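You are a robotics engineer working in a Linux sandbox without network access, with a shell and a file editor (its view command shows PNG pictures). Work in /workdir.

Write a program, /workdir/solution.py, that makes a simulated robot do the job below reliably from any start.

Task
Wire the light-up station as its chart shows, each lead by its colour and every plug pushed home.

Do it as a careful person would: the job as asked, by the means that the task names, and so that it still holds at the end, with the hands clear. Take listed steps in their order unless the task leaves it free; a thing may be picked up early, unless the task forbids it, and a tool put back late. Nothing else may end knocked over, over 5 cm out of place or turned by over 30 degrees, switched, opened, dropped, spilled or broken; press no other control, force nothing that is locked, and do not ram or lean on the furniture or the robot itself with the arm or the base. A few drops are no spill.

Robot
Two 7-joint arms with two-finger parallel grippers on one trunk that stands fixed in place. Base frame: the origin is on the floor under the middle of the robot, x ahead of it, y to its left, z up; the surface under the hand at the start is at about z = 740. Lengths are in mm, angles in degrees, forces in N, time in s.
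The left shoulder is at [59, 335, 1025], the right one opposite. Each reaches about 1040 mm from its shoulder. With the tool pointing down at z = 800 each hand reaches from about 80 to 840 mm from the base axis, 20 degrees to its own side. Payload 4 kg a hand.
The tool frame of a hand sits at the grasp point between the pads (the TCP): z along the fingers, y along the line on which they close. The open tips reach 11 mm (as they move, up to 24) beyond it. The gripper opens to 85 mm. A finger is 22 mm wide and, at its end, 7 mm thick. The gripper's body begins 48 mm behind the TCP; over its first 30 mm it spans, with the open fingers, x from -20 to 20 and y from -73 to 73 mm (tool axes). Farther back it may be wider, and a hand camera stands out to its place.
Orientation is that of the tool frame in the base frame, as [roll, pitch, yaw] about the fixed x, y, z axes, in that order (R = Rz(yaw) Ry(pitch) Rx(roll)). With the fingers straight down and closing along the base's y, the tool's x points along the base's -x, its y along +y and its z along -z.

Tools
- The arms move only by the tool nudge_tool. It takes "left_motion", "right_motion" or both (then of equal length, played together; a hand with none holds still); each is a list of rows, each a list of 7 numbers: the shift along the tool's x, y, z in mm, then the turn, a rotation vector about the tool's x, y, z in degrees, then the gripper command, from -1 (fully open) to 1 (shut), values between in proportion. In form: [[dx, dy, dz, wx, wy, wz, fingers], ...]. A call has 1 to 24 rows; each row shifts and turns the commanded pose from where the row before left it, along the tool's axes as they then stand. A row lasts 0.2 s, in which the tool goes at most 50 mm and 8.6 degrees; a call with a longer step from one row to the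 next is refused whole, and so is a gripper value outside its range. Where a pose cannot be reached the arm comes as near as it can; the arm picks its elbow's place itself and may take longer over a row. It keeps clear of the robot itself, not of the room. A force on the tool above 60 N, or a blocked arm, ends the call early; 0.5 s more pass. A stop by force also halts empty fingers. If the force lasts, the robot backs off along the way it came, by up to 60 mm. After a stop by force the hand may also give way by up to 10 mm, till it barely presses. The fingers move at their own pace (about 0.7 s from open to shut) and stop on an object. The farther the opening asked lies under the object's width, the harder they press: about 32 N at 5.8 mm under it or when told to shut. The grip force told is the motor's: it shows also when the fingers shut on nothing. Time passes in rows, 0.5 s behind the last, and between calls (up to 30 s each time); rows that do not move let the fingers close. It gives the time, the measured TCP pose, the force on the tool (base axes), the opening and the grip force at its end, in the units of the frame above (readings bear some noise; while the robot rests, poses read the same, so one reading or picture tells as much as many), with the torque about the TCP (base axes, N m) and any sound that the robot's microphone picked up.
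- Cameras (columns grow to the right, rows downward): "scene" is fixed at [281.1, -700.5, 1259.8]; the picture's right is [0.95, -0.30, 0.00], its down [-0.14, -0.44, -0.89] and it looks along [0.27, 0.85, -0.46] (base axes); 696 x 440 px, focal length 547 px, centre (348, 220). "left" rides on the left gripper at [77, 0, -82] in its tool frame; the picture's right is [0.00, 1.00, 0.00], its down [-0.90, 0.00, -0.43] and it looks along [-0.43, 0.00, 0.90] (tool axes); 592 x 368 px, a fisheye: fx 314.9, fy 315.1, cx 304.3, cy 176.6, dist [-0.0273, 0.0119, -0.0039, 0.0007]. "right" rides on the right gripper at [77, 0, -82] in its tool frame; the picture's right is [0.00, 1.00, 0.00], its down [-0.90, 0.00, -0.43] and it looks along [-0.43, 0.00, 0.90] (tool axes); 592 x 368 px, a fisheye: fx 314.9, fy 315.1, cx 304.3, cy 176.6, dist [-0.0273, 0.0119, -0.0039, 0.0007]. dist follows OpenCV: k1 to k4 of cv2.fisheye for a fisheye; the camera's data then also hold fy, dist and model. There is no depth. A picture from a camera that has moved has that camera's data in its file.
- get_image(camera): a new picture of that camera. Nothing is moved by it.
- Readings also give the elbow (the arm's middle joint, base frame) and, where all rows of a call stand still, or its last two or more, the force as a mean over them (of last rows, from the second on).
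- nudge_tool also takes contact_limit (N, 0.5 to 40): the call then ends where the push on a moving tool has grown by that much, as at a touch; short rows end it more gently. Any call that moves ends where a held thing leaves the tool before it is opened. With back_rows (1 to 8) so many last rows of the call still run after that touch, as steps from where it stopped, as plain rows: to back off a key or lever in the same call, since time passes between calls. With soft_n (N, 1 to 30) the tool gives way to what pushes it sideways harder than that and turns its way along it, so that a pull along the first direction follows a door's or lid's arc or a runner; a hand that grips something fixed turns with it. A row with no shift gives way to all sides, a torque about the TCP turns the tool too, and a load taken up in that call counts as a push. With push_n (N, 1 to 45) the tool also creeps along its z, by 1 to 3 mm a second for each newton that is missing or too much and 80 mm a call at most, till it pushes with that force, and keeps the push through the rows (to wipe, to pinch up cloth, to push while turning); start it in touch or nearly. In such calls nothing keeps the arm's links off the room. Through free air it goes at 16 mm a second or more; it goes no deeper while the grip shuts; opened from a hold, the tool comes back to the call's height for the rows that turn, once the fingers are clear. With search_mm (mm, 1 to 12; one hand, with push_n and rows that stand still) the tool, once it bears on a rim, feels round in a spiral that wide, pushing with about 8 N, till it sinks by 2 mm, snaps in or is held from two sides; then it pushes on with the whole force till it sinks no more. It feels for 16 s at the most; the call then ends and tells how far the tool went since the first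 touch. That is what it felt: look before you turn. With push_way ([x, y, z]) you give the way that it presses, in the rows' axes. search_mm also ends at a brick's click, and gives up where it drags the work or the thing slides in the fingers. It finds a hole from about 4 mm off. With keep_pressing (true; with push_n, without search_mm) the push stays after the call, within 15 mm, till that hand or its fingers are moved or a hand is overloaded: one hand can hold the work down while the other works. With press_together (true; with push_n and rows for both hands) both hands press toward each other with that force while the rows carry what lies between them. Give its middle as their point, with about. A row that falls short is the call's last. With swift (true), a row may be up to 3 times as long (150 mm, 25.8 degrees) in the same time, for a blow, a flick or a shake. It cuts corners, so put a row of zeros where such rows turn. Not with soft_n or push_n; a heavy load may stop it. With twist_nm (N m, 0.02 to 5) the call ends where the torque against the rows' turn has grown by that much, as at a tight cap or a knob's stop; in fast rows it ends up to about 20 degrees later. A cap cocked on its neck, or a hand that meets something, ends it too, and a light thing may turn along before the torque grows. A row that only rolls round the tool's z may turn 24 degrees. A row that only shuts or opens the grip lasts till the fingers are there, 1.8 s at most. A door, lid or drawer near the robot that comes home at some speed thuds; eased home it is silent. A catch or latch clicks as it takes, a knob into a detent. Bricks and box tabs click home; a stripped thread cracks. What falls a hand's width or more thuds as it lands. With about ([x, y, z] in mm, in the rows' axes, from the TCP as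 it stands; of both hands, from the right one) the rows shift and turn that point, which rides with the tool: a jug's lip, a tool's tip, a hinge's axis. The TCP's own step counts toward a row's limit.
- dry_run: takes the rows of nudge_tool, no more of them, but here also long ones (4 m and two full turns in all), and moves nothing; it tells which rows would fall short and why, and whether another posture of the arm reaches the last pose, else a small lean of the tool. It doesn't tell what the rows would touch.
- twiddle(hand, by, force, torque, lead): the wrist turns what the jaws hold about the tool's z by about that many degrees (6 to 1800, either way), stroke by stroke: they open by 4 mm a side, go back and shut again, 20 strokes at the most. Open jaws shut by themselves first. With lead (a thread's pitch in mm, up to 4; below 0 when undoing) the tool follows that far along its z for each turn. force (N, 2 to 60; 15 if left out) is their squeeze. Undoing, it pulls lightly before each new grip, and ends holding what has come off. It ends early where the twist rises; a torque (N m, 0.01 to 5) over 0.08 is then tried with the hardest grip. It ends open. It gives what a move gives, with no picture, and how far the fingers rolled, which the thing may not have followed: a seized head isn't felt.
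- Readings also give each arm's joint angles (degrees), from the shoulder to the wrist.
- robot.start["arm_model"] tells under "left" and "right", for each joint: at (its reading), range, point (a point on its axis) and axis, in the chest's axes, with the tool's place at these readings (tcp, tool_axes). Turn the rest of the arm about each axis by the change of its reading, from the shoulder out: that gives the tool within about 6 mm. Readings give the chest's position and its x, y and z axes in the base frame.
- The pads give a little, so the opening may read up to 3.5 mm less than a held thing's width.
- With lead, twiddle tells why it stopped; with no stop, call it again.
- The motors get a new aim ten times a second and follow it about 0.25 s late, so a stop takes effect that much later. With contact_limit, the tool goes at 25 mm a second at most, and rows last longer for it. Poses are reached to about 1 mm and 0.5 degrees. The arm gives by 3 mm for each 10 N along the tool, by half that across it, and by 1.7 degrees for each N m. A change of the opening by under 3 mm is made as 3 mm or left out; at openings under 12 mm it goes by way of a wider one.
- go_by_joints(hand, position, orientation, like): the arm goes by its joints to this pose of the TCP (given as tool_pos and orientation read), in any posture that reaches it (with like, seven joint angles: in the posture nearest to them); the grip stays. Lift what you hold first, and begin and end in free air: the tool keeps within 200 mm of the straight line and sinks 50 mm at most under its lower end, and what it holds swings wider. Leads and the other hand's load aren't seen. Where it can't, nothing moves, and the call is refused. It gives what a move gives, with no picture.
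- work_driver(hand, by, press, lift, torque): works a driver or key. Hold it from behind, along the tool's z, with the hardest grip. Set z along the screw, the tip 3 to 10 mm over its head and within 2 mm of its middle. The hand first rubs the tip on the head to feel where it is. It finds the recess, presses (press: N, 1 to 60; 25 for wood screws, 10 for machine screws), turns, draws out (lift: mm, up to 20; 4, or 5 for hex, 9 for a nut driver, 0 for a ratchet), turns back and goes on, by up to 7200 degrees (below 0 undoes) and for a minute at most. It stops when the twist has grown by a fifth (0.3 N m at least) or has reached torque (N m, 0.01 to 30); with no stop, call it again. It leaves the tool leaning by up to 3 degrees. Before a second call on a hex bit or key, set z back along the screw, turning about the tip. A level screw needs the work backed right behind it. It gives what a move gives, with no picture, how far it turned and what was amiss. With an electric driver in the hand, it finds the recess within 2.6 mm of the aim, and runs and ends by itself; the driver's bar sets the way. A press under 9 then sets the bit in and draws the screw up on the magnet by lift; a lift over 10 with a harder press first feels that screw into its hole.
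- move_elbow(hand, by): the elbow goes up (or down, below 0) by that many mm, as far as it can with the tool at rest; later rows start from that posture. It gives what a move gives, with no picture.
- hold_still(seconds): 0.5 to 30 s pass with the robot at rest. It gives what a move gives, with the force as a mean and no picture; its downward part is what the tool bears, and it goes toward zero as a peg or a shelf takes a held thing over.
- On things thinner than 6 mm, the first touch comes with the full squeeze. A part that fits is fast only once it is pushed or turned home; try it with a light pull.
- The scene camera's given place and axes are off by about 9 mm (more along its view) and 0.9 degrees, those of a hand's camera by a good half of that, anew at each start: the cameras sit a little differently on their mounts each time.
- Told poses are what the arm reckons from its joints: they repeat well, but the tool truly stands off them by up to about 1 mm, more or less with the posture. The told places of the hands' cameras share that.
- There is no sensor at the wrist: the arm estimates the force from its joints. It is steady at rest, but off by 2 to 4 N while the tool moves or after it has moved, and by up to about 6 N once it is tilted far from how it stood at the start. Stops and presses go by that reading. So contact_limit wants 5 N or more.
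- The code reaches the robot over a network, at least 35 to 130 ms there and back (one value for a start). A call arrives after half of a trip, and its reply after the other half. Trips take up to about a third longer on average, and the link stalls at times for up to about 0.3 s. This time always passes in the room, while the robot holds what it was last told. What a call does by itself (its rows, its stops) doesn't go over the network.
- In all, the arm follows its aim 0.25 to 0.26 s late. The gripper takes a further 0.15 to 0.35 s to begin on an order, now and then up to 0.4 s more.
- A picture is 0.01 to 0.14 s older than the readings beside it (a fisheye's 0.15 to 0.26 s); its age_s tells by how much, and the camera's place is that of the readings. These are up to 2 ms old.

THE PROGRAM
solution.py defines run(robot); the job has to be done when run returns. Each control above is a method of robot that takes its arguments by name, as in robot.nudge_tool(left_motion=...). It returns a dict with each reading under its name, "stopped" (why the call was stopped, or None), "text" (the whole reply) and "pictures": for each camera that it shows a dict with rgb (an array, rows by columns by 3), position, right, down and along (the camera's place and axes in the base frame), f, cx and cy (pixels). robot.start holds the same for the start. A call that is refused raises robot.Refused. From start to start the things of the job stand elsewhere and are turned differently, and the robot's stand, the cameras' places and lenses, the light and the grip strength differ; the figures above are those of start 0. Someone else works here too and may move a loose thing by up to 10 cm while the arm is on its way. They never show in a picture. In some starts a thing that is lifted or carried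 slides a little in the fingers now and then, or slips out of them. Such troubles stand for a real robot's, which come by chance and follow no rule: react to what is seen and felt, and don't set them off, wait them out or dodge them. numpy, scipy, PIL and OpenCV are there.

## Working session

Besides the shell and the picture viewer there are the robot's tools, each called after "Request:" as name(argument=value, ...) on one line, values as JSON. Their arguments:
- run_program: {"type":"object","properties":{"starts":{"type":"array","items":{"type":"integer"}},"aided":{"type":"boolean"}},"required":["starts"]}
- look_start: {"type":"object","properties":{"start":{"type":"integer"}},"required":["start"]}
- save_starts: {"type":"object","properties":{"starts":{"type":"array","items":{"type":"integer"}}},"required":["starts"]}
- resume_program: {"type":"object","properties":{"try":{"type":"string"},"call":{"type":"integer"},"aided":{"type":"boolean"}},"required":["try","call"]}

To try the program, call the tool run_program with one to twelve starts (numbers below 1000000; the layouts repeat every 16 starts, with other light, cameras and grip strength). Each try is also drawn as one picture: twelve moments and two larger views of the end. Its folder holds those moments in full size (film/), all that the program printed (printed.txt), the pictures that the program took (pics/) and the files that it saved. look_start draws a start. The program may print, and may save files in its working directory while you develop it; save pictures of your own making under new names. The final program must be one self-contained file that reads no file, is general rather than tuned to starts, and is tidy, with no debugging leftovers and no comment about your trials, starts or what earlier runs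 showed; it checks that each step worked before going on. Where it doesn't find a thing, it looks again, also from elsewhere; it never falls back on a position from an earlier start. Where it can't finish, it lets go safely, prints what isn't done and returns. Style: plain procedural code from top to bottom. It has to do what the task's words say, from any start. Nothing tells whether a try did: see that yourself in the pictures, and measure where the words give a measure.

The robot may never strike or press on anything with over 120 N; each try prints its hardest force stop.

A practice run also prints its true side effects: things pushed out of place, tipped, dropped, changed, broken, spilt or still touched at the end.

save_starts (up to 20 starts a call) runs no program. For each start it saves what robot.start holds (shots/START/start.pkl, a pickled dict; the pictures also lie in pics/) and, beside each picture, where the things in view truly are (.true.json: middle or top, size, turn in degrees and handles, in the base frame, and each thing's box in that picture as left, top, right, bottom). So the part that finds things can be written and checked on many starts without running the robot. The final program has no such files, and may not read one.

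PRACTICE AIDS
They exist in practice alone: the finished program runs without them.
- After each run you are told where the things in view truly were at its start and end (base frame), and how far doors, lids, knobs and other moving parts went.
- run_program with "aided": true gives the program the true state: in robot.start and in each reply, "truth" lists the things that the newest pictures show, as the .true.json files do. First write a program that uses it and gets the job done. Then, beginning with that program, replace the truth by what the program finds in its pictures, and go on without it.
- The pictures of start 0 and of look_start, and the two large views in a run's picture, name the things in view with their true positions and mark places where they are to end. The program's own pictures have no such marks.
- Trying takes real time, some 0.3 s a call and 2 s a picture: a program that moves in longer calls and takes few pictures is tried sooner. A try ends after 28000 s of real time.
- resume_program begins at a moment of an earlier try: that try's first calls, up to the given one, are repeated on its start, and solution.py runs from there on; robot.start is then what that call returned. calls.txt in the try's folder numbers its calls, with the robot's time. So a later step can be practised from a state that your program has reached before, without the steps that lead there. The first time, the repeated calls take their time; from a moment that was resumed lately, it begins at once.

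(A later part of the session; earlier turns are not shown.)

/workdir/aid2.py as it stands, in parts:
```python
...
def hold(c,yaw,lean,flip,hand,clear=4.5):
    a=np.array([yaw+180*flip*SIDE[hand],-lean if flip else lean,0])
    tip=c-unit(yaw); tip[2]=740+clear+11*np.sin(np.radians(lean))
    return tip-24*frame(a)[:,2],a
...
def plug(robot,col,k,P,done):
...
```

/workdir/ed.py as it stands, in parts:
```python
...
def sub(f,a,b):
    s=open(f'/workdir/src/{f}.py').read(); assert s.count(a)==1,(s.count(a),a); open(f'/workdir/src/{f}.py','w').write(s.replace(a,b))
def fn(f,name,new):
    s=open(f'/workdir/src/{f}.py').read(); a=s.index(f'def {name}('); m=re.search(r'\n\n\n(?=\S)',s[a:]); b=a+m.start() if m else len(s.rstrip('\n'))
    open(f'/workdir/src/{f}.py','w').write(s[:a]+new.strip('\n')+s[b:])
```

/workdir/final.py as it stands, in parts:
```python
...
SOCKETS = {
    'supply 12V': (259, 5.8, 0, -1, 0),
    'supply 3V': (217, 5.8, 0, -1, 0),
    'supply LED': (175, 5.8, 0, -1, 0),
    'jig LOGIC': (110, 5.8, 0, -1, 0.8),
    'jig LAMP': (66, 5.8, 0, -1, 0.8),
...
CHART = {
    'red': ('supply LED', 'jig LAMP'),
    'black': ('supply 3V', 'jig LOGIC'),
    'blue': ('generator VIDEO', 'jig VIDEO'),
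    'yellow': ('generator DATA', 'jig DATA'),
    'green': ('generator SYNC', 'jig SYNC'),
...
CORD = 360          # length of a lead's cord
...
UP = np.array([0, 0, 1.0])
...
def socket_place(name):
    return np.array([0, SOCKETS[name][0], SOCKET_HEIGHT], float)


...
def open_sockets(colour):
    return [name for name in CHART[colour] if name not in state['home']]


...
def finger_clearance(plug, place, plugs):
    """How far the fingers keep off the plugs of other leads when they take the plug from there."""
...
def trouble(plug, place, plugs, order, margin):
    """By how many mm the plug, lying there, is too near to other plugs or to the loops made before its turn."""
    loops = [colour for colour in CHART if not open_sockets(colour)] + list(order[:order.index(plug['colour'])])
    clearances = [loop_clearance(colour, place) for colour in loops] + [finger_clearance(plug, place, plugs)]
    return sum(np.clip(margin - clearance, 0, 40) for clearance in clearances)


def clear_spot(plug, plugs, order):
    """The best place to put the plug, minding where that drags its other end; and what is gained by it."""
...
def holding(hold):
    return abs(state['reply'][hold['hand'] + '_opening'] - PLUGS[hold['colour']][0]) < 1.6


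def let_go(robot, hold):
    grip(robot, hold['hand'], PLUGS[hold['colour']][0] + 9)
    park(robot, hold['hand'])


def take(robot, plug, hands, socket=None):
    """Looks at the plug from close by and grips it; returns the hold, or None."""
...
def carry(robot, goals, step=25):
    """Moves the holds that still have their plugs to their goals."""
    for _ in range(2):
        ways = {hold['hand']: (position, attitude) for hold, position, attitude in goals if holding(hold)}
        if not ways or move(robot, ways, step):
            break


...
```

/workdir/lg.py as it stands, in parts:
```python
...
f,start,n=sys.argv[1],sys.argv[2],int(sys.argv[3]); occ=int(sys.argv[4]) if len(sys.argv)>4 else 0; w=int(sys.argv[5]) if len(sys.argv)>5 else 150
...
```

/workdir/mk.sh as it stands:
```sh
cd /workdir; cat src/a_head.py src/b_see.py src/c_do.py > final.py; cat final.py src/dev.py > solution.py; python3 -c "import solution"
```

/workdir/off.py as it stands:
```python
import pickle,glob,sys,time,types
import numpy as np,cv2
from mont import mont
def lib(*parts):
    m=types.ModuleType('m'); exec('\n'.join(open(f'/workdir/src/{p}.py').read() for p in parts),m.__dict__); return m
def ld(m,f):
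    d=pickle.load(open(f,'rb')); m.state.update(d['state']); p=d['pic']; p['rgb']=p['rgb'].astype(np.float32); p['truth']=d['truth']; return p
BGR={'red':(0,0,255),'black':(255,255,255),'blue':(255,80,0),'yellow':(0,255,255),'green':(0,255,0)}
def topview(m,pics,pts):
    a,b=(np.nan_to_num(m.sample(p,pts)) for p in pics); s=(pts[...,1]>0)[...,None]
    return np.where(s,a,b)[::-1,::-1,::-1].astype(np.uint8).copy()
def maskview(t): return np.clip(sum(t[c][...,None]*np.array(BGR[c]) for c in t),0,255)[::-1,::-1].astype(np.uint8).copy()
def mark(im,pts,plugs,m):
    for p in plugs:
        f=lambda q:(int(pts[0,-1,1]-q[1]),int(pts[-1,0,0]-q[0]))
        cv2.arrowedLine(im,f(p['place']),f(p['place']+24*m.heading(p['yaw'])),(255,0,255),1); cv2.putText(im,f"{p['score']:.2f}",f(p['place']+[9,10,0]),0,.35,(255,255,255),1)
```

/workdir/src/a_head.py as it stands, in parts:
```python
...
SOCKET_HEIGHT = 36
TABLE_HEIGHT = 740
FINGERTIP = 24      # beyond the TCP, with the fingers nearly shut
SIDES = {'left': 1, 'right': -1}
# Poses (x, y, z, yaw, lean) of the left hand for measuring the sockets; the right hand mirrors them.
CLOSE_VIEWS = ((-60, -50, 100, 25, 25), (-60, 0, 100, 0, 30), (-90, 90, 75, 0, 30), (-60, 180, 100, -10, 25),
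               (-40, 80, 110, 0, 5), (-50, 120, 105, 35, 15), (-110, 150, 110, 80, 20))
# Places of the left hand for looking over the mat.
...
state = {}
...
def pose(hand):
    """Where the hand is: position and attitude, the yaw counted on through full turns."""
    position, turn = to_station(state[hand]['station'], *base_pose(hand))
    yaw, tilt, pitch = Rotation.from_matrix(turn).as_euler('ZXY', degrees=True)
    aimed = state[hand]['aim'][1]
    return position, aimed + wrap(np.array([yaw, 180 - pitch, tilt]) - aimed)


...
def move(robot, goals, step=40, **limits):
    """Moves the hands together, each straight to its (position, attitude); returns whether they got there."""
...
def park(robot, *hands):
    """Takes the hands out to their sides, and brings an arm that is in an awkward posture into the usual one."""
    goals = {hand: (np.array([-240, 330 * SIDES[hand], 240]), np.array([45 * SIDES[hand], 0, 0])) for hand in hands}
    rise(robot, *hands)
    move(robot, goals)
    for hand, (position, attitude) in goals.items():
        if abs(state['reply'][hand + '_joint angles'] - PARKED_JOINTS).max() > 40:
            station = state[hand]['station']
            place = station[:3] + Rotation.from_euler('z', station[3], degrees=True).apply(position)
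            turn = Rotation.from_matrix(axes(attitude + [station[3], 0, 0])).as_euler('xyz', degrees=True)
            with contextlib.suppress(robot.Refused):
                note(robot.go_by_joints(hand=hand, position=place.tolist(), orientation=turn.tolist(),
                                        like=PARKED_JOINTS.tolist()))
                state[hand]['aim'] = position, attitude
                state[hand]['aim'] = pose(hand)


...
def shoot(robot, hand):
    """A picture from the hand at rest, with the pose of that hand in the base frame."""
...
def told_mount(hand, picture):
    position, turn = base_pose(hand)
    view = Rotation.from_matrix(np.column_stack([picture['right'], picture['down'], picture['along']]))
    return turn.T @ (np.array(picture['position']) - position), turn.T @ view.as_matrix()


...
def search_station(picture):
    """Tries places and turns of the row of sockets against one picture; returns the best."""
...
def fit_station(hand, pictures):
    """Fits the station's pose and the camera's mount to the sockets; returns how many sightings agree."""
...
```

```bash
cd /workdir; cat src/b_see.py
```

```text
# ---------------------------------------------------------------- finding the leads

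def ramp(value, low, high):
    return np.clip((value - low) / (high - low), 0, 1)


def top_view(picture, points):
    """The picture on a grid over the table, its colours in proportion to those of the mat around."""
    colours = sample(picture, grid(np.arange(-280, -10, 4), ticks(280, 4), 0)).reshape(-1, 3)
    colours = colours[colours[:, 1] > 1.25 * colours[:, 0]]
    mat = np.median(colours, 0) if len(colours) else np.ones(3)
    view = np.nan_to_num((sample(picture, points) + 2) / (mat + 2), nan=1)
    light = np.where(points[..., 0] < 0, view[..., 1], 1)
    light = cv2.medianBlur(np.clip(100 * light, 45, 160).astype(np.uint8), 51) / 100
    return (view / light[..., None]).astype(np.float32)


def tints(view):
    """How much each point of a top view looks like each lead, from 0 to 1."""
    red, green, blue = np.moveaxis(np.log(view), -1, 0)
    warm, cool = red - green, blue - green
    return {'red': ramp(warm, 0.8, 1.2) * ramp(cool, -0.6, -0.35),
            'blue': ramp(cool, 0.2, 0.45),
            'black': (ramp(warm - green, 0.45, 0.8) * ramp(warm, -0.08, 0.1) * ramp(-warm, -0.9, -0.65)
                      * ramp(-green, 0.25, 0.45) * ramp(-abs(cool), -0.3, -0.18)),
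            'yellow': ramp(-cool, 0.35, 0.65) * ramp(warm, 0.2, 0.45) * ramp(-warm, -1.3, -1.05),
            'green': ramp(-cool, 0.1, 0.28) * ramp(-warm, -0.25, -0.05)}


def plug_pattern(colour, yaw):
    """Scores a plug's body and the root of its cord, with nothing of that colour round them."""
    x, y = np.meshgrid(ticks(30), ticks(30), indexing='ij')
    along, across = x * heading(yaw)[0] + y * heading(yaw)[1], abs(y * heading(yaw)[0] - x * heading(yaw)[1])
    body = np.maximum(abs(along) - HALF_BODY, across - PLUGS[colour][0] / 2)
    root = np.maximum(abs(along + 20) - 8, across - 2.5)
    inside = ramp(-np.minimum(body, root), -0.5, 1.5)
    around = ramp(np.minimum(body, root), 0, 2.5) * ramp(-body, -11, -9)
    return ((inside - 0.7 * around) / inside.sum()).astype(np.float32)


def find_plugs(tint, points, colour):
    """The plugs of that colour that lie on the table, best first, in a map with a pitch of 1 mm."""
    _, height, tip = PLUGS[colour]
    yaws = np.arange(-180, 180, 4)
    patterns = np.array([plug_pattern(colour, yaw).ravel() for yaw in yaws])
    cells = (cv2.blur(tint, (7, 7)) > 0.5) & (points[..., 0] < -8) & (abs(points[..., 1]) < 305)
    windows = np.lib.stride_tricks.sliding_window_view(np.pad(tint, 30), (61, 61))[cells]
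    scores, places = windows.reshape(-1, 61 * 61) @ patterns.T, points[cells]
    plugs = []
    while scores.max(initial=0) > 0.5:
        cell, turn = np.unravel_index(scores.argmax(), scores.shape)
        if places[cell, 0] + (HALF_BODY + tip) * heading(yaws[turn])[0] < 2:
            plugs.append({'colour': colour, 'place': np.array([*places[cell, :2], height / 2]),
                          'yaw': float(yaws[turn]), 'score': float(scores[cell, turn])})
        scores[np.linalg.norm(places - places[cell], axis=1) < 30] = 0
    return plugs


def map_table(pictures):
    """A top view of the whole mat, each part taken from the nearer camera."""
    points = grid(np.arange(-330, 0), ticks(330), 6)
    left, right = (top_view(picture, points) for picture in pictures)
    share = ramp(points[..., 1:2], -10, 10).astype(np.float32)
    return share * left + (1 - share) * right, points


def trace_cord(tint, points, plugs):
    """The row of the map in which the cord runs, for each column between its two plugs."""
    cells = [(plug['place'] - points[0, 0])[:2].astype(int) for plug in plugs]
    (x0, y0), (x1, y1) = sorted(cells, key=lambda cell: cell[1])
    gain = cv2.GaussianBlur(tint, (0, 0), 1.2)
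    total = -abs(np.arange(len(gain)) - x0).astype(float)
    turns = []
    for column in range(y0, y1):
        options = np.array([np.roll(total, k) - 0.1 * abs(k) for k in (-1, 0, 1)])
        turns.append(options.argmax(0) - 1)
        total = options.max(0) + gain[:, column]
    rows, row = np.full(gain.shape[1], -1), x1
    for column in range(y1 - 1, y0 - 1, -1):
        rows[column] = row
        row = (row - turns[column - y0][row]) % len(gain)
    return rows


def find_crossings(view, tint, points, plugs):
    """Pairs (upper, lower) of loose leads of which one lies across the other: the upper one's colour shows there."""
    ends = {colour: [plug for plug in plugs if plug['colour'] == colour] for colour in CHART}
    cords = {colour: trace_cord(tint[colour], points, ends[colour]) for colour in CHART if len(ends[colour]) == 2}
    crossings = []
    for pair in itertools.combinations(cords, 2):
        shared = np.flatnonzero((cords[pair[0]] >= 0) & (cords[pair[1]] >= 0))
        if len(shared) < 20:
            continue
        apart = (cords[pair[0]] - cords[pair[1]])[shared]
        sides = np.sign(apart)
        middle = np.argmax(abs(2 * np.cumsum(sides) - sides - sides.sum()) - 0.01 * abs(apart))
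        if abs(apart[middle]) < 5:
            there = shared[max(0, middle - 4):middle + 5]
            unlike = {}
            for colour in pair:
                usual = np.median(view[cords[colour][shared], shared], 0)
                change = np.log(view[cords[colour][there], there] / usual)
                unlike[colour] = np.linalg.norm(change - 0.7 * change.mean(1, keepdims=True), axis=1).max()
            crossings.append(tuple(sorted(pair, key=unlike.get)))
    return crossings
```

```bash
cd /workdir; head -c 29000 src/c_do.py
```

```text
def survey(robot, x, y, z):
    """Looks down on the mat with both hands; returns the loose plugs and how their leads cross."""
    rise(robot, *SIDES)
    for hand in SIDES:
        state[hand]['gap'] = 85
    move(robot, {hand: ([x, y * side, z], [0, 0, 0]) for hand, side in SIDES.items()})
    view, points = map_table([shoot(robot, hand) for hand in SIDES])
    park(robot, *SIDES)
    tint, plugs = tints(view), []
    for colour in CHART:
        seen, loose = find_plugs(tint[colour], points, colour), len(open_sockets(colour))
        plugs += seen[:loose]
        if any(plug['score'] > 0.75 for plug in seen[loose:]):
            state['doubted'] |= set(CHART[colour]) & set(state['home'])
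    state['map'] = tint, points
    return plugs, find_crossings(view, tint, points, plugs)


# ---------------------------------------------------------------- planning

def open_sockets(colour):
    return [name for name in CHART[colour] if name not in state['home']]


def loop_clearance(colour, place):
    """How far a plug lying there keeps out of the room that the plugged-in lead's loop takes."""
    a, b = (SOCKETS[name][0] for name in CHART[colour])
    radius = abs(a - b) / 2 + 4
    tip = -37 - (CORD - 0.57 * abs(a - b)) / 2
    x, y = place[..., 0], place[..., 1]
    room = 12 + 6 * ramp(x, -185, -160) + 14 * ramp(x, -120, -85)
    return np.hypot(np.minimum(0, x - tip - radius), y - (a + b) / 2) - radius - room


def finger_clearance(plug, place, plugs):
    """How far the fingers keep off the plugs of other leads when they take the plug from there."""
    clearance = np.full(place.shape[:-1], 99.0)
    for other in plugs:
        if other['colour'] != plug['colour']:
            apart = other['place'] - place
            beside = (PLUGS[plug['colour']][0] + PLUGS[other['colour']][0]) / 2 + 12
            clearance = np.minimum(clearance, np.maximum(abs(apart @ heading(plug['yaw'])) - 38,
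                                                         abs(apart @ heading(plug['yaw'] + 90)) - beside))
    for spot in state['bad spots']:
        clearance = np.minimum(clearance, np.linalg.norm(place - spot, axis=-1) - 15)
    return clearance


def choose_order(colours, plugs, crossings):
    """Half-done leads first, upper leads before lower ones, and as little shifting out of the loops' way as can be."""
    done = [colour for colour in CHART if not open_sockets(colour)]
    slides = ticks(90, 10)

    def effort(colour, earlier):
        places = np.array([plug['place'] for plug in plugs if plug['colour'] == colour])[:, None] + grid(0, slides, 0)
        covered = abs(places[..., 1]) > 268
        for loop in done + list(earlier):
            covered |= loop_clearance(loop, places) < 0
        to_front = (covered * (50 + 3 * np.maximum(0, places[..., 0] + 210))).sum(0)
        cost = (to_front + abs(slides) + 30 * (slides != 0)).min()
        for other in earlier:
            cost += 2000 * (len(open_sockets(colour)) < len(open_sockets(other))) + 500 * ((colour, other) in crossings)
            cost += 5 * (list(PLUGS).index(colour) < list(PLUGS).index(other))
        return cost

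    return min(itertools.permutations(colours),
               key=lambda order: sum(effort(colour, order[:i]) for i, colour in enumerate(order)))


def tilt_needed(plug):
    """How far the hand must tilt away from the boxes to get at the plug."""
    along, across, _ = abs(heading(plug['yaw']))
    return float(np.clip((52 * across + 12 * along + 2 + plug['place'][0]) / (1.55 * across + 0.01), 0, 30))


def stretch(hand, position, attitude):
    """From the shoulder to the wrist, with the hand at that pose."""
    shoulder = to_station(state[hand]['station'], np.array([59, 335 * SIDES[hand], 1025]), np.eye(3))[0]
    return np.linalg.norm(position - 309.5 * axes(attitude)[:, 2] - shoulder)


def seated(hold, offset=(0, 0, 0), rocking=(0, 0, 0)):
    """The hand's pose with its plug home, shifted by the offset and rocked about the socket's mouth."""
    attitude = hold['square'] + rocking
    return socket_place(hold['socket']) + offset - axes(attitude) @ hold['shoulder'], attitude


def plan_hold(plug, hands, socket=None):
    """The easiest grip on the plug from which the arm also reaches the socket.

    A hold has the hand's pose for gripping, its attitude square to the socket, and the
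    place of the plug's shoulder in the hand's axes.  A keyed plug stays as level as it lay.
    """
    options = []
    for hand, flip, lean in itertools.product(hands, (0, 1), (0, 10, 20, 30)):
        turned = 180 * flip * SIDES[hand]
        tilt = -tilt_needed(plug) * np.sign(heading(plug['yaw'] + turned)[1])
        attitude = np.array([plug['yaw'] + turned, -lean if flip else lean, tilt])
        if not -20 <= attitude[0] * SIDES[hand] <= 275 or (lean > 20 and not flip):
            continue
        tip = plug['place'] - 3 * heading(plug['yaw'])
        tip[2] = 4.5 + 11 * np.sin(np.radians(lean))
        position = tip - FINGERTIP * axes(attitude)[:, 2]
        shoulder = axes(attitude).T @ (plug['place'] + HALF_BODY * heading(plug['yaw']) - position) * [1, 0, 1]
        square = np.array([turned, attitude[1], np.clip(tilt, -6, 6) if plug['colour'] in KEYED else 0])
        hold = {'hand': hand, 'colour': plug['colour'], 'socket': socket,
                'position': position, 'attitude': attitude, 'square': square, 'shoulder': shoulder}
        length = stretch(hand, position, attitude)
        if socket:
            length = max(length, stretch(hand, *seated(hold)) + 8)
        options.append((lean + 15 * flip + 5 * max(0, length - 715) + 0.01 * length, hold))
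    return min(options, key=lambda option: option[0])[1] if options else None


def trouble(plug, place, plugs, order, margin):
    """By how many mm the plug, lying there, is too near to other plugs or to the loops made before its turn."""
    loops = [colour for colour in CHART if not open_sockets(colour)] + list(order[:order.index(plug['colour'])])
    clearances = [loop_clearance(colour, place) for colour in loops] + [finger_clearance(plug, place, plugs)]
    return sum(np.clip(margin - clearance, 0, 40) for clearance in clearances)


def clear_spot(plug, plugs, order):
    """The best place to put the plug, minding where that drags its other end; and what is gained by it."""
    tint, points = state['map']
    cords = sum(tint[colour] for colour in CHART if colour != plug['colour'])
    places = points[::5, ::5] * [1, 1, 0] + UP * plug['place'][2]
    way = np.linalg.norm((places - plug['place']) * [1.5, 1, 0], axis=-1)
    cost = way + way ** 2 / 100
    passed = np.cumsum(cv2.blur(cords, (45, 1)), 0)[::5, ::5]
    cost += 50 * abs(passed - passed[np.argmin(abs(places[:, 0, 0] - plug['place'][0]))])
    cost += 1e4 * ((places[..., 0] > -50) | (places[..., 0] < -268) | (abs(places[..., 1]) > 265))
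    for name in set(CHART[plug['colour']]) & set(state['home']):
        cost += 1e4 * (np.linalg.norm(places - socket_place(name), axis=-1) > CORD - 10)
    ends = [(plug, places)]
    for other in plugs:
        if other is not plug and other['colour'] == plug['colour']:
            apart = other['place'] - places
            distance = np.linalg.norm(apart, axis=-1) + 1e-9
            ends.append((other, places + apart * np.minimum(1, SPAN / distance)[..., None]))
            cost += 3 * np.maximum(0, SPAN - 20 - distance)
    for end, place in ends:
        cost += 20 * (trouble(end, place, plugs, order, 6) - trouble(end, end['place'], plugs, order, 6))
        cells = np.clip((place - points[0, 0])[..., :2].astype(int), 0, np.array(cords.shape) - 1)
        cost += 400 * cv2.blur(cords, (45, 17))[cells[..., 0], cells[..., 1]]
    return places[np.unravel_index(cost.argmin(), cost.shape)], -cost.min()


def choose_shift(plugs, order):
    """The plug and place that best ease a lead that lies badly, or None."""
    badly = {plug['colour'] for plug in plugs if trouble(plug, plug['place'], plugs, order, 0) > 0}
    options = [(plug, *clear_spot(plug, plugs, order)) for plug in plugs
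               if plug['colour'] in badly and finger_clearance(plug, plug['place'], plugs) >= 0]
    options = [option for option in options if option[2] > 0]
    return max(options, key=lambda option: option[2])[:2] if options else None


# ---------------------------------------------------------------- handling plugs

def holding(hold):
    return abs(state['reply'][hold['hand'] + '_opening'] - PLUGS[hold['colour']][0]) < 1.6


def let_go(robot, hold):
    grip(robot, hold['hand'], PLUGS[hold['colour']][0] + 9)
    park(robot, hold['hand'])


def take(robot, plug, hands, socket=None):
    """Looks at the plug from close by and grips it; returns the hold, or None."""
    hold, colour = plan_hold(plug, hands, socket), plug['colour']
    if not hold:
        return None
    hand = hold['hand']
    state[hand]['gap'] = 50
    move(robot, {hand: (hold['position'] - 110 * axes(hold['attitude'])[:, 2], hold['attitude'])})
    points = grid(plug['place'][0] + ticks(55), plug['place'][1] + ticks(55), 6)
    seen = find_plugs(tints(top_view(shoot(robot, hand), points))[colour], points, colour)
    seen = [near for near in seen
            if np.linalg.norm(near['place'] - plug['place']) < 20 and abs(near['yaw'] - plug['yaw']) < 30]
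    if not seen:
        park(robot, hand)
        return None
    hold = plan_hold(seen[0], [hand], socket) or hold
    state[hand]['gap'] = PLUGS[colour][0] + 8
    move(robot, {hand: (hold['position'] + 50 * UP, hold['attitude'])})
    move(robot, {hand: (hold['position'], hold['attitude'])}, step=4, contact_limit=9)
    if pose(hand)[0][2] - hold['position'][2] < 4:
        grip(robot, hand, 0)
        if holding(hold):
            return hold
    state['bad spots'].append(seen[0]['place'])
    let_go(robot, hold)
    return None


def rake(robot, plug):
    """Hooks the shut fingers behind the cord of a plug that lies by the boxes and draws it forward."""
    hand = 'left' if plug['place'][1] > 0 else 'right'
    attitude = np.array([90, 0, -27]) * SIDES[hand]
    tip = plug['place'] - 30 * heading(plug['yaw'])
    tip[0], tip[2] = min(tip[0] + 17, -10), 4.5
    position = tip - FINGERTIP * axes(attitude)[:, 2]
    state[hand]['gap'] = 0
    move(robot, {hand: (position + [-15, 0, 110], attitude)})
    move(robot, {hand: (position + 50 * UP, attitude)})
    move(robot, {hand: (position, attitude)}, step=4, contact_limit=7)
    position = pose(hand)[0] + [-40 - tip[0], 0, 0]
    move(robot, {hand: (position, attitude)}, step=4, contact_limit=10)
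    move(robot, {hand: (position + [5, 0, 0], attitude)})
    park(robot, hand)


def carry(robot, goals, step=25):
    """Moves the holds that still have their plugs to their goals."""
    for _ in range(2):
        ways = {hold['hand']: (position, attitude) for hold, position, attitude in goals if holding(hold)}
        if not ways or move(robot, ways, step):
            break


def lay_down(robot, hold, position, attitude):
    carry(robot, [(hold, position + 18 * UP, attitude)])
    if holding(hold):
        move(robot, {hold['hand']: (position + 0.5 * UP, attitude)}, step=3, contact_limit=8)
    let_go(robot, hold)


def put_back(robot, hold, plugs):
    """Lays the plug on a clear part of the mat if it is still held, and frees the hand."""
    (x, y, z), attitude = state[hold['hand']]['aim']
    carry(robot, [(hold, [min(x, -45), y, z], attitude)])
    position = np.array([min(x, -90), y, max(z, 80)])
    carry(robot, [(hold, position, attitude)])
    colour = hold['colour']
    plug = {'colour': colour, 'place': position * [1, 1, 0], 'yaw': attitude[0]}
    spot = clear_spot(plug, [other for other in plugs if other['colour'] != colour], [colour])[0]
    carry(robot, [(hold, [*spot[:2], 80], attitude)])
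    lay_down(robot, hold, np.array([*spot[:2], hold['position'][2]]), attitude)


def shift(robot, plug, spot):
    """Lifts a plug a little and lays it down at the spot."""
    hold = take(robot, plug, SIDES)
    if hold:
        carry(robot, [(hold, hold['position'] + 18 * UP, hold['attitude'])])
        lay_down(robot, hold, hold['position'] + (spot - plug['place']) * [1, 1, 0], hold['attitude'])


def ease_off(robot, hold):
    """Leaves only a little push on the plug, so that the hand does not draw it back before letting go."""
    move(robot, {hold['hand']: (pose(hold['hand'])[0] + [2, 0, 0], hold['square'])})


def probe(robot, hold, y, z):
    """Touches the box with the plug's tip at that offset from the socket; returns how far the tip went in."""
    hand, tip = hold['hand'], PLUGS[hold['colour']][2]
    back = seated(hold, [-tip - 5, y, z])[0]
    position = state[hand]['aim'][0]
    if position[0] > back[0]:
        move(robot, {hand: ([back[0], *position[1:]], hold['square'])})
    move(robot, {hand: (back, hold['square'])})
    state['heard'] = ''
    move(robot, {hand: seated(hold, [10, y, z])}, step=2.5, contact_limit=18)
    return pose(hand)[0][0] - seated(hold, [-tip, 0, 0])[0][0]


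def press(robot, hold, y, z):
    """Presses the plug harder and harder, rocking it and giving way to side loads; returns whether it snapped in."""
    hand = hold['hand']
    for beyond, rocking in itertools.product((14, 24), ROCKING):
        move(robot, {hand: seated(hold, [beyond, y, z], rocking)}, step=2.5, contact_limit=35)
        if 'snap' in state['heard'] or not holding(hold):
            break
        y, z = (y, z) + 0.2 * force(hand)[1:]
    ease_off(robot, hold)
    return 'snap' in state['heard']


def plug_in(robot, hold):
    """Feels for the socket round the place where it should be and pushes the plug home; returns whether it snapped."""
    carry(robot, [(hold, *seated(hold, [-75, 0, 35]))])
    carry(robot, [(hold, *seated(hold, [-PLUGS[hold['colour']][2] - 14, 0, 0]))])
    depths, presses = {}, 0
    for offset in PROBES:
        if not holding(hold) or presses == 2:
            return False
        depths[offset] = probe(robot, hold, *offset)
        if depths[offset] > 3 or 'snap' in state['heard']:
            presses += 1
            if press(robot, hold, *offset):
                return True
    deepest = max(depths, key=depths.get)
    probe(robot, hold, *deepest)
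    return press(robot, hold, *deepest)


def connect(robot, hold, plugs):
    """Plugs the held plug in and notes how it sits, or else lays it down again."""
    if plug_in(robot, hold):
        hold['shoulder'] = axes(hold['square']).T @ (socket_place(hold['socket']) - pose(hold['hand'])[0])
        state['home'][hold['socket']] = hold
        let_go(robot, hold)
    else:
        put_back(robot, hold, plugs)


def take_ends(robot, colour, plugs):
    """Grips both ends of a lead that lies stretched out, else one; returns the holds, that for the jig last."""
    sockets = sorted(open_sockets(colour), key=lambda name: -SOCKETS[name][0])
    ends = sorted((plug for plug in plugs if plug['colour'] == colour), key=lambda plug: -plug['place'][1])
    if len(ends) == 2 and ends[0]['place'][1] - ends[1]['place'][1] > 280:
        jobs = list(zip(ends, (['left'], ['right']), sockets))
    else:
        jobs = [(ends[0], SIDES, sockets[0 if ends[0]['place'][1] > 0 else -1])]
    holds = []
    for job in jobs:
        hold = take(robot, *job)
        if not hold:
            for other in holds:
                let_go(robot, other)
            return []
        holds.append(hold)
    return sorted(holds, key=lambda hold: hold['socket'].startswith('jig'))


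def wire(robot, colour, plugs):
    """Takes the lead's loose ends, draws it out from under the loops and plugs it in."""
    holds = take_ends(robot, colour, plugs)
    if not holds:
        return
    carry(robot, [(hold, hold['position'] + [-5, 0, 45], hold['attitude']) for hold in holds])
    if len(holds) == 2 and state['home'] and max(hold['position'][0] for hold in holds) > -215:
        carry(robot, [(hold, [-250, *hold['position'][1:]] + 55 * UP, hold['attitude']) for hold in holds])
    if not all(map(holding, holds)):
        for hold in sorted(holds, key=holding):
            put_back(robot, hold, plugs)
        return
    y, side = SOCKETS[holds[0]['socket']][0], SIDES[holds[0]['hand']]
    goals = [(holds[0], [-130, y, 120], holds[0]['square'] + [20 * side, 0, 0])]
    goals += [(hold, [-190, y - 270 * side, 120], hold['square'] - [60 * side, 0, 0]) for hold in holds[1:]]
    carry(robot, goals)
    for hold in holds:
        connect(robot, hold, plugs)


def recheck(robot, socket, plugs):
    """Tries a plug that may have come loose with a light pull; if it follows or is gone, its socket is open again."""
    hold = state['home'].pop(socket)
    hand = hold['hand']
    state[hand]['gap'] = PLUGS[hold['colour']][0] + 9
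    move(robot, {hand: seated(hold, [-3, 0, 80])})
    move(robot, {hand: seated(hold, [-3, 0, 0])}, step=5, contact_limit=9)
    grip(robot, hand, 0)
    state['heard'] = ''
    if not holding(hold):
        let_go(robot, hold)
    elif move(robot, {hand: seated(hold, [-25, 0, 0])}, step=1.5, contact_limit=10) or 'pop' in state['heard']:
        move(robot, {hand: seated(hold, [-25, 0, 0])}, step=5)
        connect(robot, hold, plugs)
    else:
        move(robot, {hand: seated(hold, [8, 0, 0])}, step=2.5, contact_limit=30)
        ease_off(robot, hold)
        state['home'][socket] = hold
        let_go(robot, hold)


# ---------------------------------------------------------------- the job

def wire_all(robot):
    """Looks, and then rechecks, clears or wires one thing, till nothing is left to do or to try."""
    tries, shifts, rechecks = dict.fromkeys(CHART, 0), 0, 0
    while True:
        for viewpoint in SURVEY_VIEWS:
            plugs, crossings = survey(robot, *viewpoint)
            if len(plugs) + len(state['home']) == 2 * len(CHART):
                break
        if state['doubted'] and rechecks < 3:
            rechecks += 1
            for socket in sorted(state['doubted'] & set(state['home'])):
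                recheck(robot, socket, plugs)
            state['doubted'] = set()
            continue
        plugs = [plug for plug in plugs if tries[plug['colour']] < 5]
        if not plugs:
            return
        order = choose_order([colour for colour in CHART if any(plug['colour'] == colour for plug in plugs)],
                             plugs, crossings)
        cramped = [plug for plug in plugs
                   if tilt_needed(plug) > (6 if plug['colour'] in KEYED or tries[plug['colour']] else 16)]
        easing = choose_shift(plugs, order)
        if cramped and shifts < 15:
            shifts += 1
            rake(robot, cramped[0])
        elif easing and shifts < 15:
            shifts += 1
            shift(robot, *easing)
        else:
            tries[order[0]] += 1
            state['bad spots'] = []
            wire(robot, order[0], plugs)


def run(robot):
    state.update({'reply': robot.start, 'heard': '', 'home': {}, 'doubted': set(), 'bad spots': []})
    for hand in SIDES:
        state[hand] = {'station': np.array([660, 0, TABLE_HEIGHT, 0.0]), 'aim': (None, np.zeros(3)), 'gap': 85,
                       'mount': told_mount(hand, robot.start['pictures'][hand]), 'mount error': np.zeros(6)}
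        state[hand]['aim'] = pose(hand)
    try:
        park(robot, *SIDES)
        if all(calibrate(robot, hand) for hand in SIDES):
            wire_all(robot)
        else:
            print('The sockets were not found.')
    except robot.Refused as refusal:
        print('The robot refused a move:', refusal)
        for hand in SIDES:
            state[hand]['aim'] = pose(hand)
            grip(robot, hand, min(85, state['reply'][hand + '_opening'] + 9))
        park(robot, *SIDES)
    missing = [f'{colour} to {name}' for colour in CHART for name in open_sockets(colour)]
    print('Not plugged in: ' + ', '.join(missing) if missing else 'All five leads are plugged in.')
```

```bash
cd /workdir; cat ed.py; cat src/dev.py; cat src/x_drop.py; cat src/x_misc.py; cat br.py; cat t2.py; cat t6.py; ls runs | tail -30
```

```text
import re
def sub(f,a,b):
    s=open(f'/workdir/src/{f}.py').read(); assert s.count(a)==1,(s.count(a),a); open(f'/workdir/src/{f}.py','w').write(s.replace(a,b))
def fn(f,name,new):
    s=open(f'/workdir/src/{f}.py').read(); a=s.index(f'def {name}('); m=re.search(r'\n\n\n(?=\S)',s[a:]); b=a+m.start() if m else len(s.rstrip('\n'))
    open(f'/workdir/src/{f}.py','w').write(s[:a]+new.strip('\n')+s[b:])


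# ======== development hooks
import pickle, copy, sys
np.set_printoptions(precision=1, suppress=True, linewidth=160)
DEV = {'n': 0}
_run, _shoot = run, shoot
def LOG(*a):
    with open('log.txt', 'a') as f: print(*a, file=f)
class Spy:
    def __init__(self, r): self._r = r
    def __getattr__(self, k):
        f = getattr(self._r, k)
        if k == 'go_by_joints': LOG('! joints', *[state['reply'][h + '_joint angles'] for h in SIDES])
        if k not in ('nudge_tool', 'get_image'): return f
        def g(**kw):
            r = f(**kw)
            if k == 'get_image': DEV['truth'] = r.get('truth')
            else:
                fr = sys._getframe(); names = []
                while fr and len(names) < 6: names.append(fr.f_code.co_name); fr = fr.f_back
                who = [n for n in names[1:] if n not in ('send', 'move', 'grip')][0]
                ex = [l[:150] for l in r['text'].splitlines() if l.startswith('heard') or 'reach' in l or 'short' in l or 'clear' in l]
                state['reply'] = r
                LOG(f"  {r['time_s']:.0f} {who}", *[f"{h[0]} {pose(h)[0]} {(pose(h)[1]+180)%360-180} F{np.array(r[h+'_wrist_force'])} o{r[h+'_opening']} J{np.round(r[h+'_joint angles']).astype(int).tolist()}" for h in SIDES if h + '_motion' in kw], (r['stopped'] or '')[:70], *ex)
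            return r
        return g
def shoot(robot, hand):
    p = _shoot(robot, hand); DEV['n'] += 1
    who = sys._getframe(1).f_code.co_name
    if who.startswith('<'): who = sys._getframe(2).f_code.co_name
    q = dict(p); q['rgb'] = p['rgb'].astype(np.uint8)
    pickle.dump(dict(pic=q, truth=DEV.get('truth'), state={k: v for k, v in state.items() if k not in ('reply', 'map')}), open(f"p{DEV['n']:03d}_{who}_{hand}.pkl", 'wb'))
    LOG(f"  pic {DEV['n']} {who} {hand}")
    return p
def run(robot):
    _run(Spy(robot))
def _fmt(v):
    if isinstance(v, dict) and 'hand' in v: return f"<{v['hand'][0]} {v['colour']} {v['socket']} {v['attitude']}>"
    if isinstance(v, dict) and 'place' in v: return f"({v['colour']} {v['place'][:2]} {v.get('yaw')} {v.get('score', 0):.2f})"
    if isinstance(v, (list, tuple)): return '[' + ' '.join(map(_fmt, v)) + ']'
    if isinstance(v, dict): return '*'
    return str(v)
def _trace(name, nargs):
    f = globals()[name]
    def g(*a, **k):
        LOG('>', name, *[_fmt(x) for x in a if not isinstance(x, Spy)][:nargs])
        r = f(*a, **k)
        LOG('<', name, _fmt(r))
        if name == 'calibrate': LOG('= station', a[1], state[a[1]]['station'], state[a[1]]['mount error'])
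        return r
    globals()[name] = g
for _n, _k in dict(calibrate=1, survey=3, choose_order=0, take=1, shift=2, rake=1, recheck=1, put_back=1, wire=1, plug_in=1, probe=0, press=0).items(): _trace(_n, _k)


_carry = carry
def carry(robot, goals, step=25):
    if 'rng' not in DEV:
        DEV['rng'] = np.random.default_rng(int(np.asarray(robot._r.start['pictures']['scene']['rgb']).sum())); DEV['c'] = 0
        DEV['at'] = set(DEV['rng'].choice(34, 3, replace=False).tolist())
    DEV['c'] += 1
    live = [g for g in goals if holding(g[0])]
    if DEV['c'] - 1 in DEV['at'] and live:
        part = DEV['rng'].uniform(0.2, 1)
        mid = [(h, state[h['hand']]['aim'][0] + part * (np.array(p) - state[h['hand']]['aim'][0]), state[h['hand']]['aim'][1] + part * (np.array(a) - state[h['hand']]['aim'][1])) for h, p, a in live]
        _carry(robot, mid, step)
        h = live[DEV['rng'].integers(len(live))][0]
        LOG('! DROP', h['hand'][0], h['colour'], h['socket'], np.round(pose(h['hand'])[0]).astype(int))
        grip(robot, h['hand'], 34); robot.hold_still(seconds=0.5); grip(robot, h['hand'], 0)
    _carry(robot, goals, step)


def RNG(robot):
    if 'rng' not in DEV: DEV['rng'] = np.random.default_rng(int(np.asarray(robot._r.start['pictures']['scene']['rgb']).sum()))
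    return DEV['rng']
_search, _survey, _plug_in, _wire = search_station, survey, plug_in, wire
def search_station(p):
    DEV['s'] = DEV.get('s', 0) + 1
    if DEV['s'] in (1, 3, 4): LOG('! nosearch'); return np.array([-120, 190, 0, 11.])
    return _search(p)
def survey(robot, *a):
    plugs, cr = _survey(robot, *a); DEV['v'] = DEV.get('v', 0) + 1
    if DEV['v'] in (4,): LOG('! hide'); plugs = plugs[1:]
    if DEV['v'] == 7:
        LOG('! moved')
        for p in plugs:
            if p['place'][1] < 0: p['place'][1] -= 30; p['place'][0] -= 25
    return plugs, cr
_probe = probe
def probe(robot, hold, y, z):
    if RNG(robot).random() < 0.15 and DEV.get('d', 0) < 2:
        DEV['d'] = DEV.get('d', 0) + 1; LOG('! DROP at socket', hold['socket'])
        grip(robot, hold['hand'], 34); robot.hold_still(seconds=0.5); grip(robot, hold['hand'], 0)
    return _probe(robot, hold, y, z)
def plug_in(robot, hold):
    r = RNG(robot)
    if r.random() < 0.1:
        d = np.array([r.uniform(-4, 4), 0, r.uniform(-4, 4)]); hold['shoulder'] = hold['shoulder'] + d; LOG('! slide', d.round(1))
    return _plug_in(robot, hold)
def wire(robot, colour, plugs):
    _wire(robot, colour, plugs); r = RNG(robot)
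    if len(state['home']) >= 4 and 'pulled' not in DEV:
        DEV['pulled'] = 1
        hold = list(state['home'].values())[r.integers(len(state['home']))]; hand = hold['hand']; far = r.choice([0, 0, 1])
        state[hand]['gap'] = PLUGS[hold['colour']][0] + 9
        move(robot, {hand: seated(hold, [-3, 0, 80])}); move(robot, {hand: seated(hold)}, step=5, contact_limit=9); grip(robot, hand, 0)
        state['heard'] = ''
        for k in range(14):
            move(robot, {hand: seated(hold, [-2.5 * k, 0, 0])}, step=2.5, contact_limit=40)
            if 'pop' in state['heard']: break
        move(robot, {hand: seated(hold, [-40 if far else -PLUGS[hold['colour']][2] + 3, 0, 0])}, step=2.5, contact_limit=12)
        LOG('! pulled', hold['socket'], far); let_go(robot, hold)
"""brief of logs"""
import sys,re,glob
for d in sorted(x for a in sys.argv[1:] for x in glob.glob(a)):
    out=[]; n=0; np_=0
    for l in open(d+'/log.txt'):
        l=l.strip()
        if l.startswith('= station'): out.append('['+' '.join(l.split('[')[1].split(']')[0].split())+']')
        elif l.startswith('< survey'):
            x=re.findall(r'\[(\w+) (\w+)\]',l); out.append(f"s{n}:{l.count('(')}"+''.join(f' {a}>{b}' for a,b in x)); n+=1
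        elif l.startswith('> wire'): out.append(l.split()[2].upper())
        elif l.startswith('> shift'): out.append('shift'+re.sub(r'\.\d*','',' '.join(l[7:].split())))
        elif l.startswith('> rake'): out.append('rake'+re.sub(r'\.\d*','',' '.join(l[6:].split())))
        elif l.startswith('> ') and l.split()[1] in('recheck','put_back','roll_over','reseat'): out.append(l.split()[1])
        elif l=='< take None': out.append('TAKE-FAIL')
        elif l=='< push_home False': out.append('x')
        elif l=='< push_home True': out.append('+')
        elif l.startswith('< probe'):
            k=0
            if float(l.split()[2])<=3: out.append('x%.1f'%float(l.split()[2]))
        elif ' press ' in l and 'F[' in l: np_+=1
        elif l.startswith('< press'): out.append(('+' if 'True' in l else 'X')+(str(np_-1) if np_>2 else '')); np_=0
        elif l=='< plug_in False': out.append('PLUG-FAIL')
        elif l.startswith('! joints'): out.append('J')
        elif l.startswith('! '): out.append(l)
        for k,v in (('pop','POP'),('thud','THUD'),('left the tool','LEFT'),('blocked','BLOCKED'),('passed its limit','60N'),('out of reach','REACH')):
            if k in l and not out[-1].startswith('<'+v): out.append(f'<{v} {l.split()[0]} {l.split()[1]}>')
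    print(d.split('/')[-1],' '.join(out)[:1300])
from off import *
m=lib('a_head','b_see','c_do')
for d in sorted(x for a in sys.argv[1:] for x in glob.glob(a)):
    F=sorted(glob.glob(d+'/p*_survey_*.pkl')+glob.glob(d+'/p*_run_*.pkl'))
    for i in range(0,min(len(F)-1,10),2):
        pics=[ld(m,f) for f in F[i:i+2]]; m.state.setdefault('home',{}); m.state['bad spots']=[]
        v,pts=m.map_table(pics); t=m.tints(v); S={c:m.find_plugs(t[c],pts,c) for c in t}; plugs=[p for c in t for p in S[c][:len(m.open_sockets(c))]]; m.state['map']=t,pts
        cr=m.find_crossings(v,t,pts,plugs); o=m.choose_order({p['colour'] for p in plugs},plugs,cr); e=m.choose_shift(plugs,o)
        print(d[5:],i//2,' '.join(c[:3]+':'+','.join(f"{p['score']*100:.0f}" for p in S[c]) for c in t),cr,''.join(c[:3]+' ' for c in o),e and (e[0]['colour'],e[0]['place'][:2],e[1][:2]))
from off import *
from multiprocessing import Pool
def job(d):
    m=lib('a_head'); m.pose=lambda h:None; out=[]
    for hand in ('left','right'):
        F=sorted(glob.glob(d+f'/p*_calibrate_{hand}.pkl'))
        n=1 if len(F)==8 else len(F)-7 if len(F)>8 else len(F)
        row=[]
        for f in F[:n]:
            p=ld(m,f); own=m.state[hand]; g=np.array([660,0,740,0.]); own['station']=g.copy(); own['mount error']=np.zeros(6)
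            own['station']=g+m.search_station(p); row.append(m.fit_station(hand,[p]))
        tot=None
        if len(F)>=8:
            P=[ld(m,f) for f in F[-8:]]; tot=m.fit_station(hand,P)
        out.append(f'{row}{tot}')
    return d[5:]+' '+' '.join(out)
if __name__=='__main__':
    D=sorted(x for a in sys.argv[1:] for x in glob.glob(a))
    with Pool(2) as p: print(' | '.join(p.map(job,D)))
017_start65
017_start66
017_start68
017_start72
017_start74
017_start76
017_start78
018_start78
019_start78
020_start78
021_start78
022_start14
022_start76
022_start78
023_start11
023_start3
023_start5
023_start6
023_start7
023_start9
024_start13
024_start15
024_start17
024_start18
025_start15
025_start2
026_start15
026_start17
026_start31
026_start34
```

```bash
cd /workdir; cp -r src src_026; cat > e.py <<'EOF'
from ed import *
fn('a_head','calibrate','''
def assume_station(hand, station):
    state[hand]['station'], state[hand]['mount error'] = np.array(station, float), np.zeros(6)
    state[hand]['aim'] = pose(hand)


def calibrate(robot, hand, guess):
    """Finds the station near the guess with this hand's camera, from afar and then from close by."""
    side = SIDES[hand]
    for x, y in ((-160, 60 * side), (-210, 0), (-150, 120)):
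        assume_station(hand, guess)
        move(robot, {hand: ([x, y, 170], [0, 30, 0])})
        pictures = [shoot(robot, hand)]
        assume_station(hand, guess + search_station(pictures[0]))
        if fit_station(hand, pictures) < 5:
            continue
        for x, y, z, yaw, lean in CLOSE_VIEWS:
            move(robot, {hand: ([x, y * side, z], [yaw * side, lean, 0])})
            pictures.append(shoot(robot, hand))
        if fit_station(hand, pictures) >= 20:
            park(robot, hand)
            return True
    assume_station(hand, guess)
    park(robot, hand)
    return False


def find_station(robot):
    """One hand finds the station and the other starts from there; returns whether both have measured it."""
    for first, second in itertools.permutations(SIDES):
        if calibrate(robot, first, WORKSPACE) and calibrate(robot, second, state[first]['station']):
            return True
    return False
''')
sub('a_head','TABLE_HEIGHT = 740\n','TABLE_HEIGHT = 740\n')
sub('a_head',"SIDES = {'left': 1, 'right': -1}\n","SIDES = {'left': 1, 'right': -1}\n# Pose (x, y, z, yaw) in the base frame round which the station is looked for.\nWORKSPACE = np.array([660, 0, TABLE_HEIGHT, 0])\n")
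sub('c_do','''        state[hand] = {'station': np.array([660, 0, TABLE_HEIGHT, 0.0]), 'aim': (None, np.zeros(3)), 'gap': 85,
                       'mount': told_mount(hand, robot.start['pictures'][hand]), 'mount error': np.zeros(6)}
        state[hand]['aim'] = pose(hand)
''','''        state[hand] = {'aim': (None, np.zeros(3)), 'gap': 85, 'mount': told_mount(hand, robot.start['pictures'][hand])}
        assume_station(hand, WORKSPACE)
''')
sub('c_do',"        if all(calibrate(robot, hand) for hand in SIDES):\n","        if find_station(robot):\n")
sub('a_head','''                state[hand]['aim'] = position, attitude
                state[hand]['aim'] = pose(hand)
''','''                state[hand]['aim'] = position, attitude
                state[hand]['aim'] = pose(hand)
''')
# carry
sub('c_do','''    for _ in range(2):
        ways =''','''    for _ in range(4):
        ways =''')
sub('c_do','''    if len(holds) == 2 and state['home'] and max(hold['position'][0] for hold in holds) > -215:
''','''    if sum(map(holding, holds)) == 2 and state['home'] and max(hold['position'][0] for hold in holds) > -215:
''')
EOF
python3 e.py; sh mk.sh; python3 br.py 'runs/026_start15'; python3 lg.py 2>&1 | head -5; cat lg.py; cat rv.py
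```

```text
026_start15 J ! nosearch [659.9 -100.1 740.1 0.1] ! nosearch ! nosearch J [660.3 -98.4 740.1 -0.1] s0:10 blue>black rake(red [-23 236] 84 0) s1:10 blue>black shift(black [-165 -144] -100 0) [-175 -155 6] s2:10 blue>black shift(red [ -52 -165] -92 0) [ -50 -220 6] s3:10 blue>black ! hide s4:10 blue>black RED + + s5:8 blue>black BLUE ! slide [ 0.2  0.  -4. ] x1.7 + + <POP 308 wire> ! pulled jig VIDEO 1 s6:6 ! moved recheck recheck recheck recheck s7:7 BLUE + s8:6 BLACK + ! slide [-0.   0.  -2.5] x0.7 ! DROP at socket jig LOGIC X PLUG-FAIL put_back s9:5 shift(black [-24 109] 8 0) [-50 20 6] <BLOCKED 514 carry> s10:5 shift(black [-31 91] 12 0) [-50 20 6] <BLOCKED 543 carry> s11:5 shift(yellow [-198 168] 88 0) [-195 200 6] s12:5 BLACK TAKE-FAIL s13:5 BLACK TAKE-FAIL s14:5 BLACK TAKE-FAIL s15:5 BLACK ! DROP at socket jig LOGIC X PLUG-FAIL put_back s16:5 YELLOW + + s17:3 GREEN x2.9 + + s18:1
Traceback (most recent call last):
  File "/workdir/lg.py", line 2, in <module>
    f,start,n=sys.argv[1],sys.argv[2],int(sys.argv[3]); occ=int(sys.argv[4]) if len(sys.argv)>4 else 0; w=int(sys.argv[5]) if len(sys.argv)>5 else 150
              ~~~~~~~~^^^
IndexError: list index out of range
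import re,sys
f,start,n=sys.argv[1],sys.argv[2],int(sys.argv[3]); occ=int(sys.argv[4]) if len(sys.argv)>4 else 0; w=int(sys.argv[5]) if len(sys.argv)>5 else 150
L=open(f'runs/{f}/log.txt').read().splitlines(); i=[k for k,l in enumerate(L) if start in l][occ]
for l in L[i:i+n]: print(re.sub(r'stopped in row \d+ \(\w+ hand\): the force on the tool changed( by as muc?h?)?','STOP',re.sub(r'\s+',' ',l))[:w])
"""review: python3 rv.py runs/NNN_startS  -> mosaics of surveys + brief log"""
from off import *
import re
m=lib('a_head','b_see')
def views(d,sel=None,mask=False):
    F=sorted(glob.glob(d+'/p*_survey_*.pkl')); out=[]
    for i in range(0,len(F)-1,2):
        if sel and i//2 not in sel and i//2-len(F)//2 not in sel: continue
        pics=[ld(m,f) for f in F[i:i+2]]; pts=m.grid(np.arange(-300,30),m.ticks(320),6)
        im=topview(m,pics,pts)
        if mask:
            vw,p2=m.map_table(pics); t=m.tints(vw); b=maskview(t); mark(b,p2,[p for c in t for p in m.find_plugs(t[c],p2,c)],m); out.append((b,''))
        out.append((im,d.split('/')[-1]+f' s{i//2}'))
    return out
if __name__=='__main__':
    ds=[a for a in sys.argv[1:] if a.startswith('runs')]; sel=[int(a) for a in sys.argv[1:] if re.fullmatch(r'-?\d+',a)]
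    V=[v for d in ds for v in views(d,sel,'m' in sys.argv)]
    cols=4 if len(V)>6 else 3 if len(V)>4 else 2
    mont([v[0] for v in V],'v/a.png',cols,{4:.62,3:.8,2:1.0}[cols],labels=[v[1] for v in V])
```

```bash
cd /workdir; cat > e.py <<'EOF'
from ed import *
fn('c_do','choose_shift','''
def choose_shift(plugs, order):
    """The plug and place that best ease a loose lead that lies badly, or None."""
    badly = {plug['colour'] for plug in plugs
             if len(open_sockets(plug['colour'])) == 2 and trouble(plug, plug['place'], plugs, order, 0) > 0}
    options = [(plug, *clear_spot(plug, plugs, order)) for plug in plugs
               if plug['colour'] in badly and finger_clearance(plug, plug['place'], plugs) >= 0]
    options = [option for option in options if option[2] > 0]
    return max(options, key=lambda option: option[2])[:2] if options else None
''')
sub('c_do','''    for name in set(CHART[plug['colour']]) & set(state['home']):
        cost += 1e4 * (np.linalg.norm(places - socket_place(name), axis=-1) > CORD - 10)
''','''    for name in state['home']:
        beside = (places[..., 1] - SOCKETS[name][0]) * np.sign(plug['place'][1] - SOCKETS[name][0])
        cost += 1e4 * ((beside < 30) & (places[..., 0] > -110))
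        if name in CHART[plug['colour']]:
            cost += 1e4 * (np.linalg.norm(places - socket_place(name), axis=-1) > CORD - 10)
''')
fn('c_do','lay_down','''
def lay_down(robot, hold):
    """Lowers the plug onto the mat where the hand is, if it is still held, and frees the hand."""
    position, attitude = state[hold['hand']]['aim']
    position = np.array([*position[:2], hold['position'][2]])
    carry(robot, [(hold, position + 18 * UP, attitude)])
    if holding(hold):
        move(robot, {hold['hand']: (position + 0.5 * UP, attitude)}, step=3, contact_limit=8)
    let_go(robot, hold)
''')
sub('c_do','''    lay_down(robot, hold, np.array([*spot[:2], hold['position'][2]]), attitude)
''','''    lay_down(robot, hold)
''')
fn('c_do','shift','''
def shift(robot, plug, spot):
    """Lifts a plug a little and lays it down at the spot, or where it meets something on the way."""
    hold = take(robot, plug, SIDES)
    if hold:
        lifted = hold['position'] + 18 * UP
        carry(robot, [(hold, lifted, hold['attitude'])])
        move(robot, {hold['hand']: (lifted + spot - plug['place'], hold['attitude'])}, step=5, contact_limit=12)
        lay_down(robot, hold)
''')
sub('c_do',"tries[plug['colour']] < 5]","tries[plug['colour']] < 7]")
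EOF
python3 e.py; sh mk.sh; awk 'length>120' final.py; python3 -m pyflakes final.py 2>&1 | head; cat src/x_drop.py >> solution.py; python3 t2.py 'runs/017_start7[68]'
```

```text
python3.13: No module named pyflakes
017_start76 0 red:82,74 blu:95,94 bla:90,88,57 yel:96,96 gre:92,91,52,50 [] red bla blu yel gre  ('green', array([-174.,  154.]), array([-170.,  235.]))
017_start76 1 red:88,70 blu:95,93 bla:89,89,56,53 yel:96,96 gre:92,92,51 [] red bla blu yel gre  ('green', array([-174.,  154.]), array([-170.,  235.]))
017_start76 2 red:87,80 blu:95,94 bla:91,88,62,58,57 yel:96,96 gre:92,91,53,51,50 [] red bla blu yel gre  ('green', array([-173.,  155.]), array([-170.,  235.]))
017_start76 3 red:88,79 blu:95,94 bla:92,87,58,56,51 yel:96,96 gre:92,92,53,50 [] red bla blu yel gre  None
017_start76 4 red: blu:95,93 bla:91,90,57,51 yel:96,96 gre:91,90,56,55,55,50 [] bla blu yel gre  None
017_start78 0 red:88,82 blu:91,86 bla:92,90 yel:96,95 gre:95,95 [] blu red bla yel gre  ('black', array([ -94., -142.]), array([ -95., -170.]))
017_start78 1 red:88,86 blu:92,89 bla:93,91 yel:96,95 gre:95,95 [] blu red bla yel gre  ('black', array([ -95., -142.]), array([-105., -165.]))
017_start78 2 red:88,87 blu:91,88 bla:92,91 yel:95,95 gre:95,95 [] blu red bla yel gre  ('red', array([ -51., -146.]), array([ -50., -175.]))
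017_start78 3 red:88,87 blu:91,87 bla:92,91 yel:96,95 gre:95,95 [] blu red bla yel gre  None
017_start78 4 red:88,87 blu: bla:90,90 yel:96,95 gre:95,94 [] red bla yel gre  None
```

```bash
cd /workdir; cat > e.py <<'EOF'
from ed import *
fn('c_do','shift','''
def shift(robot, plug, spot):
    """Lifts a plug a little and lays it down at the spot, or where it meets something on the way."""
    hold = take(robot, plug, SIDES)
    if not hold:
        return
    lifted = hold['position'] + 18 * UP
    carry(robot, [(hold, lifted, hold['attitude'])])
    if holding(hold):
        move(robot, {hold['hand']: (lifted + spot - plug['place'], hold['attitude'])}, step=5, contact_limit=12)
    lay_down(robot, hold)
''')
EOF
python3 e.py; sh mk.sh; cat src/x_drop.py >> solution.py; python3 -c "import solution"
```

```text
(no output)
```

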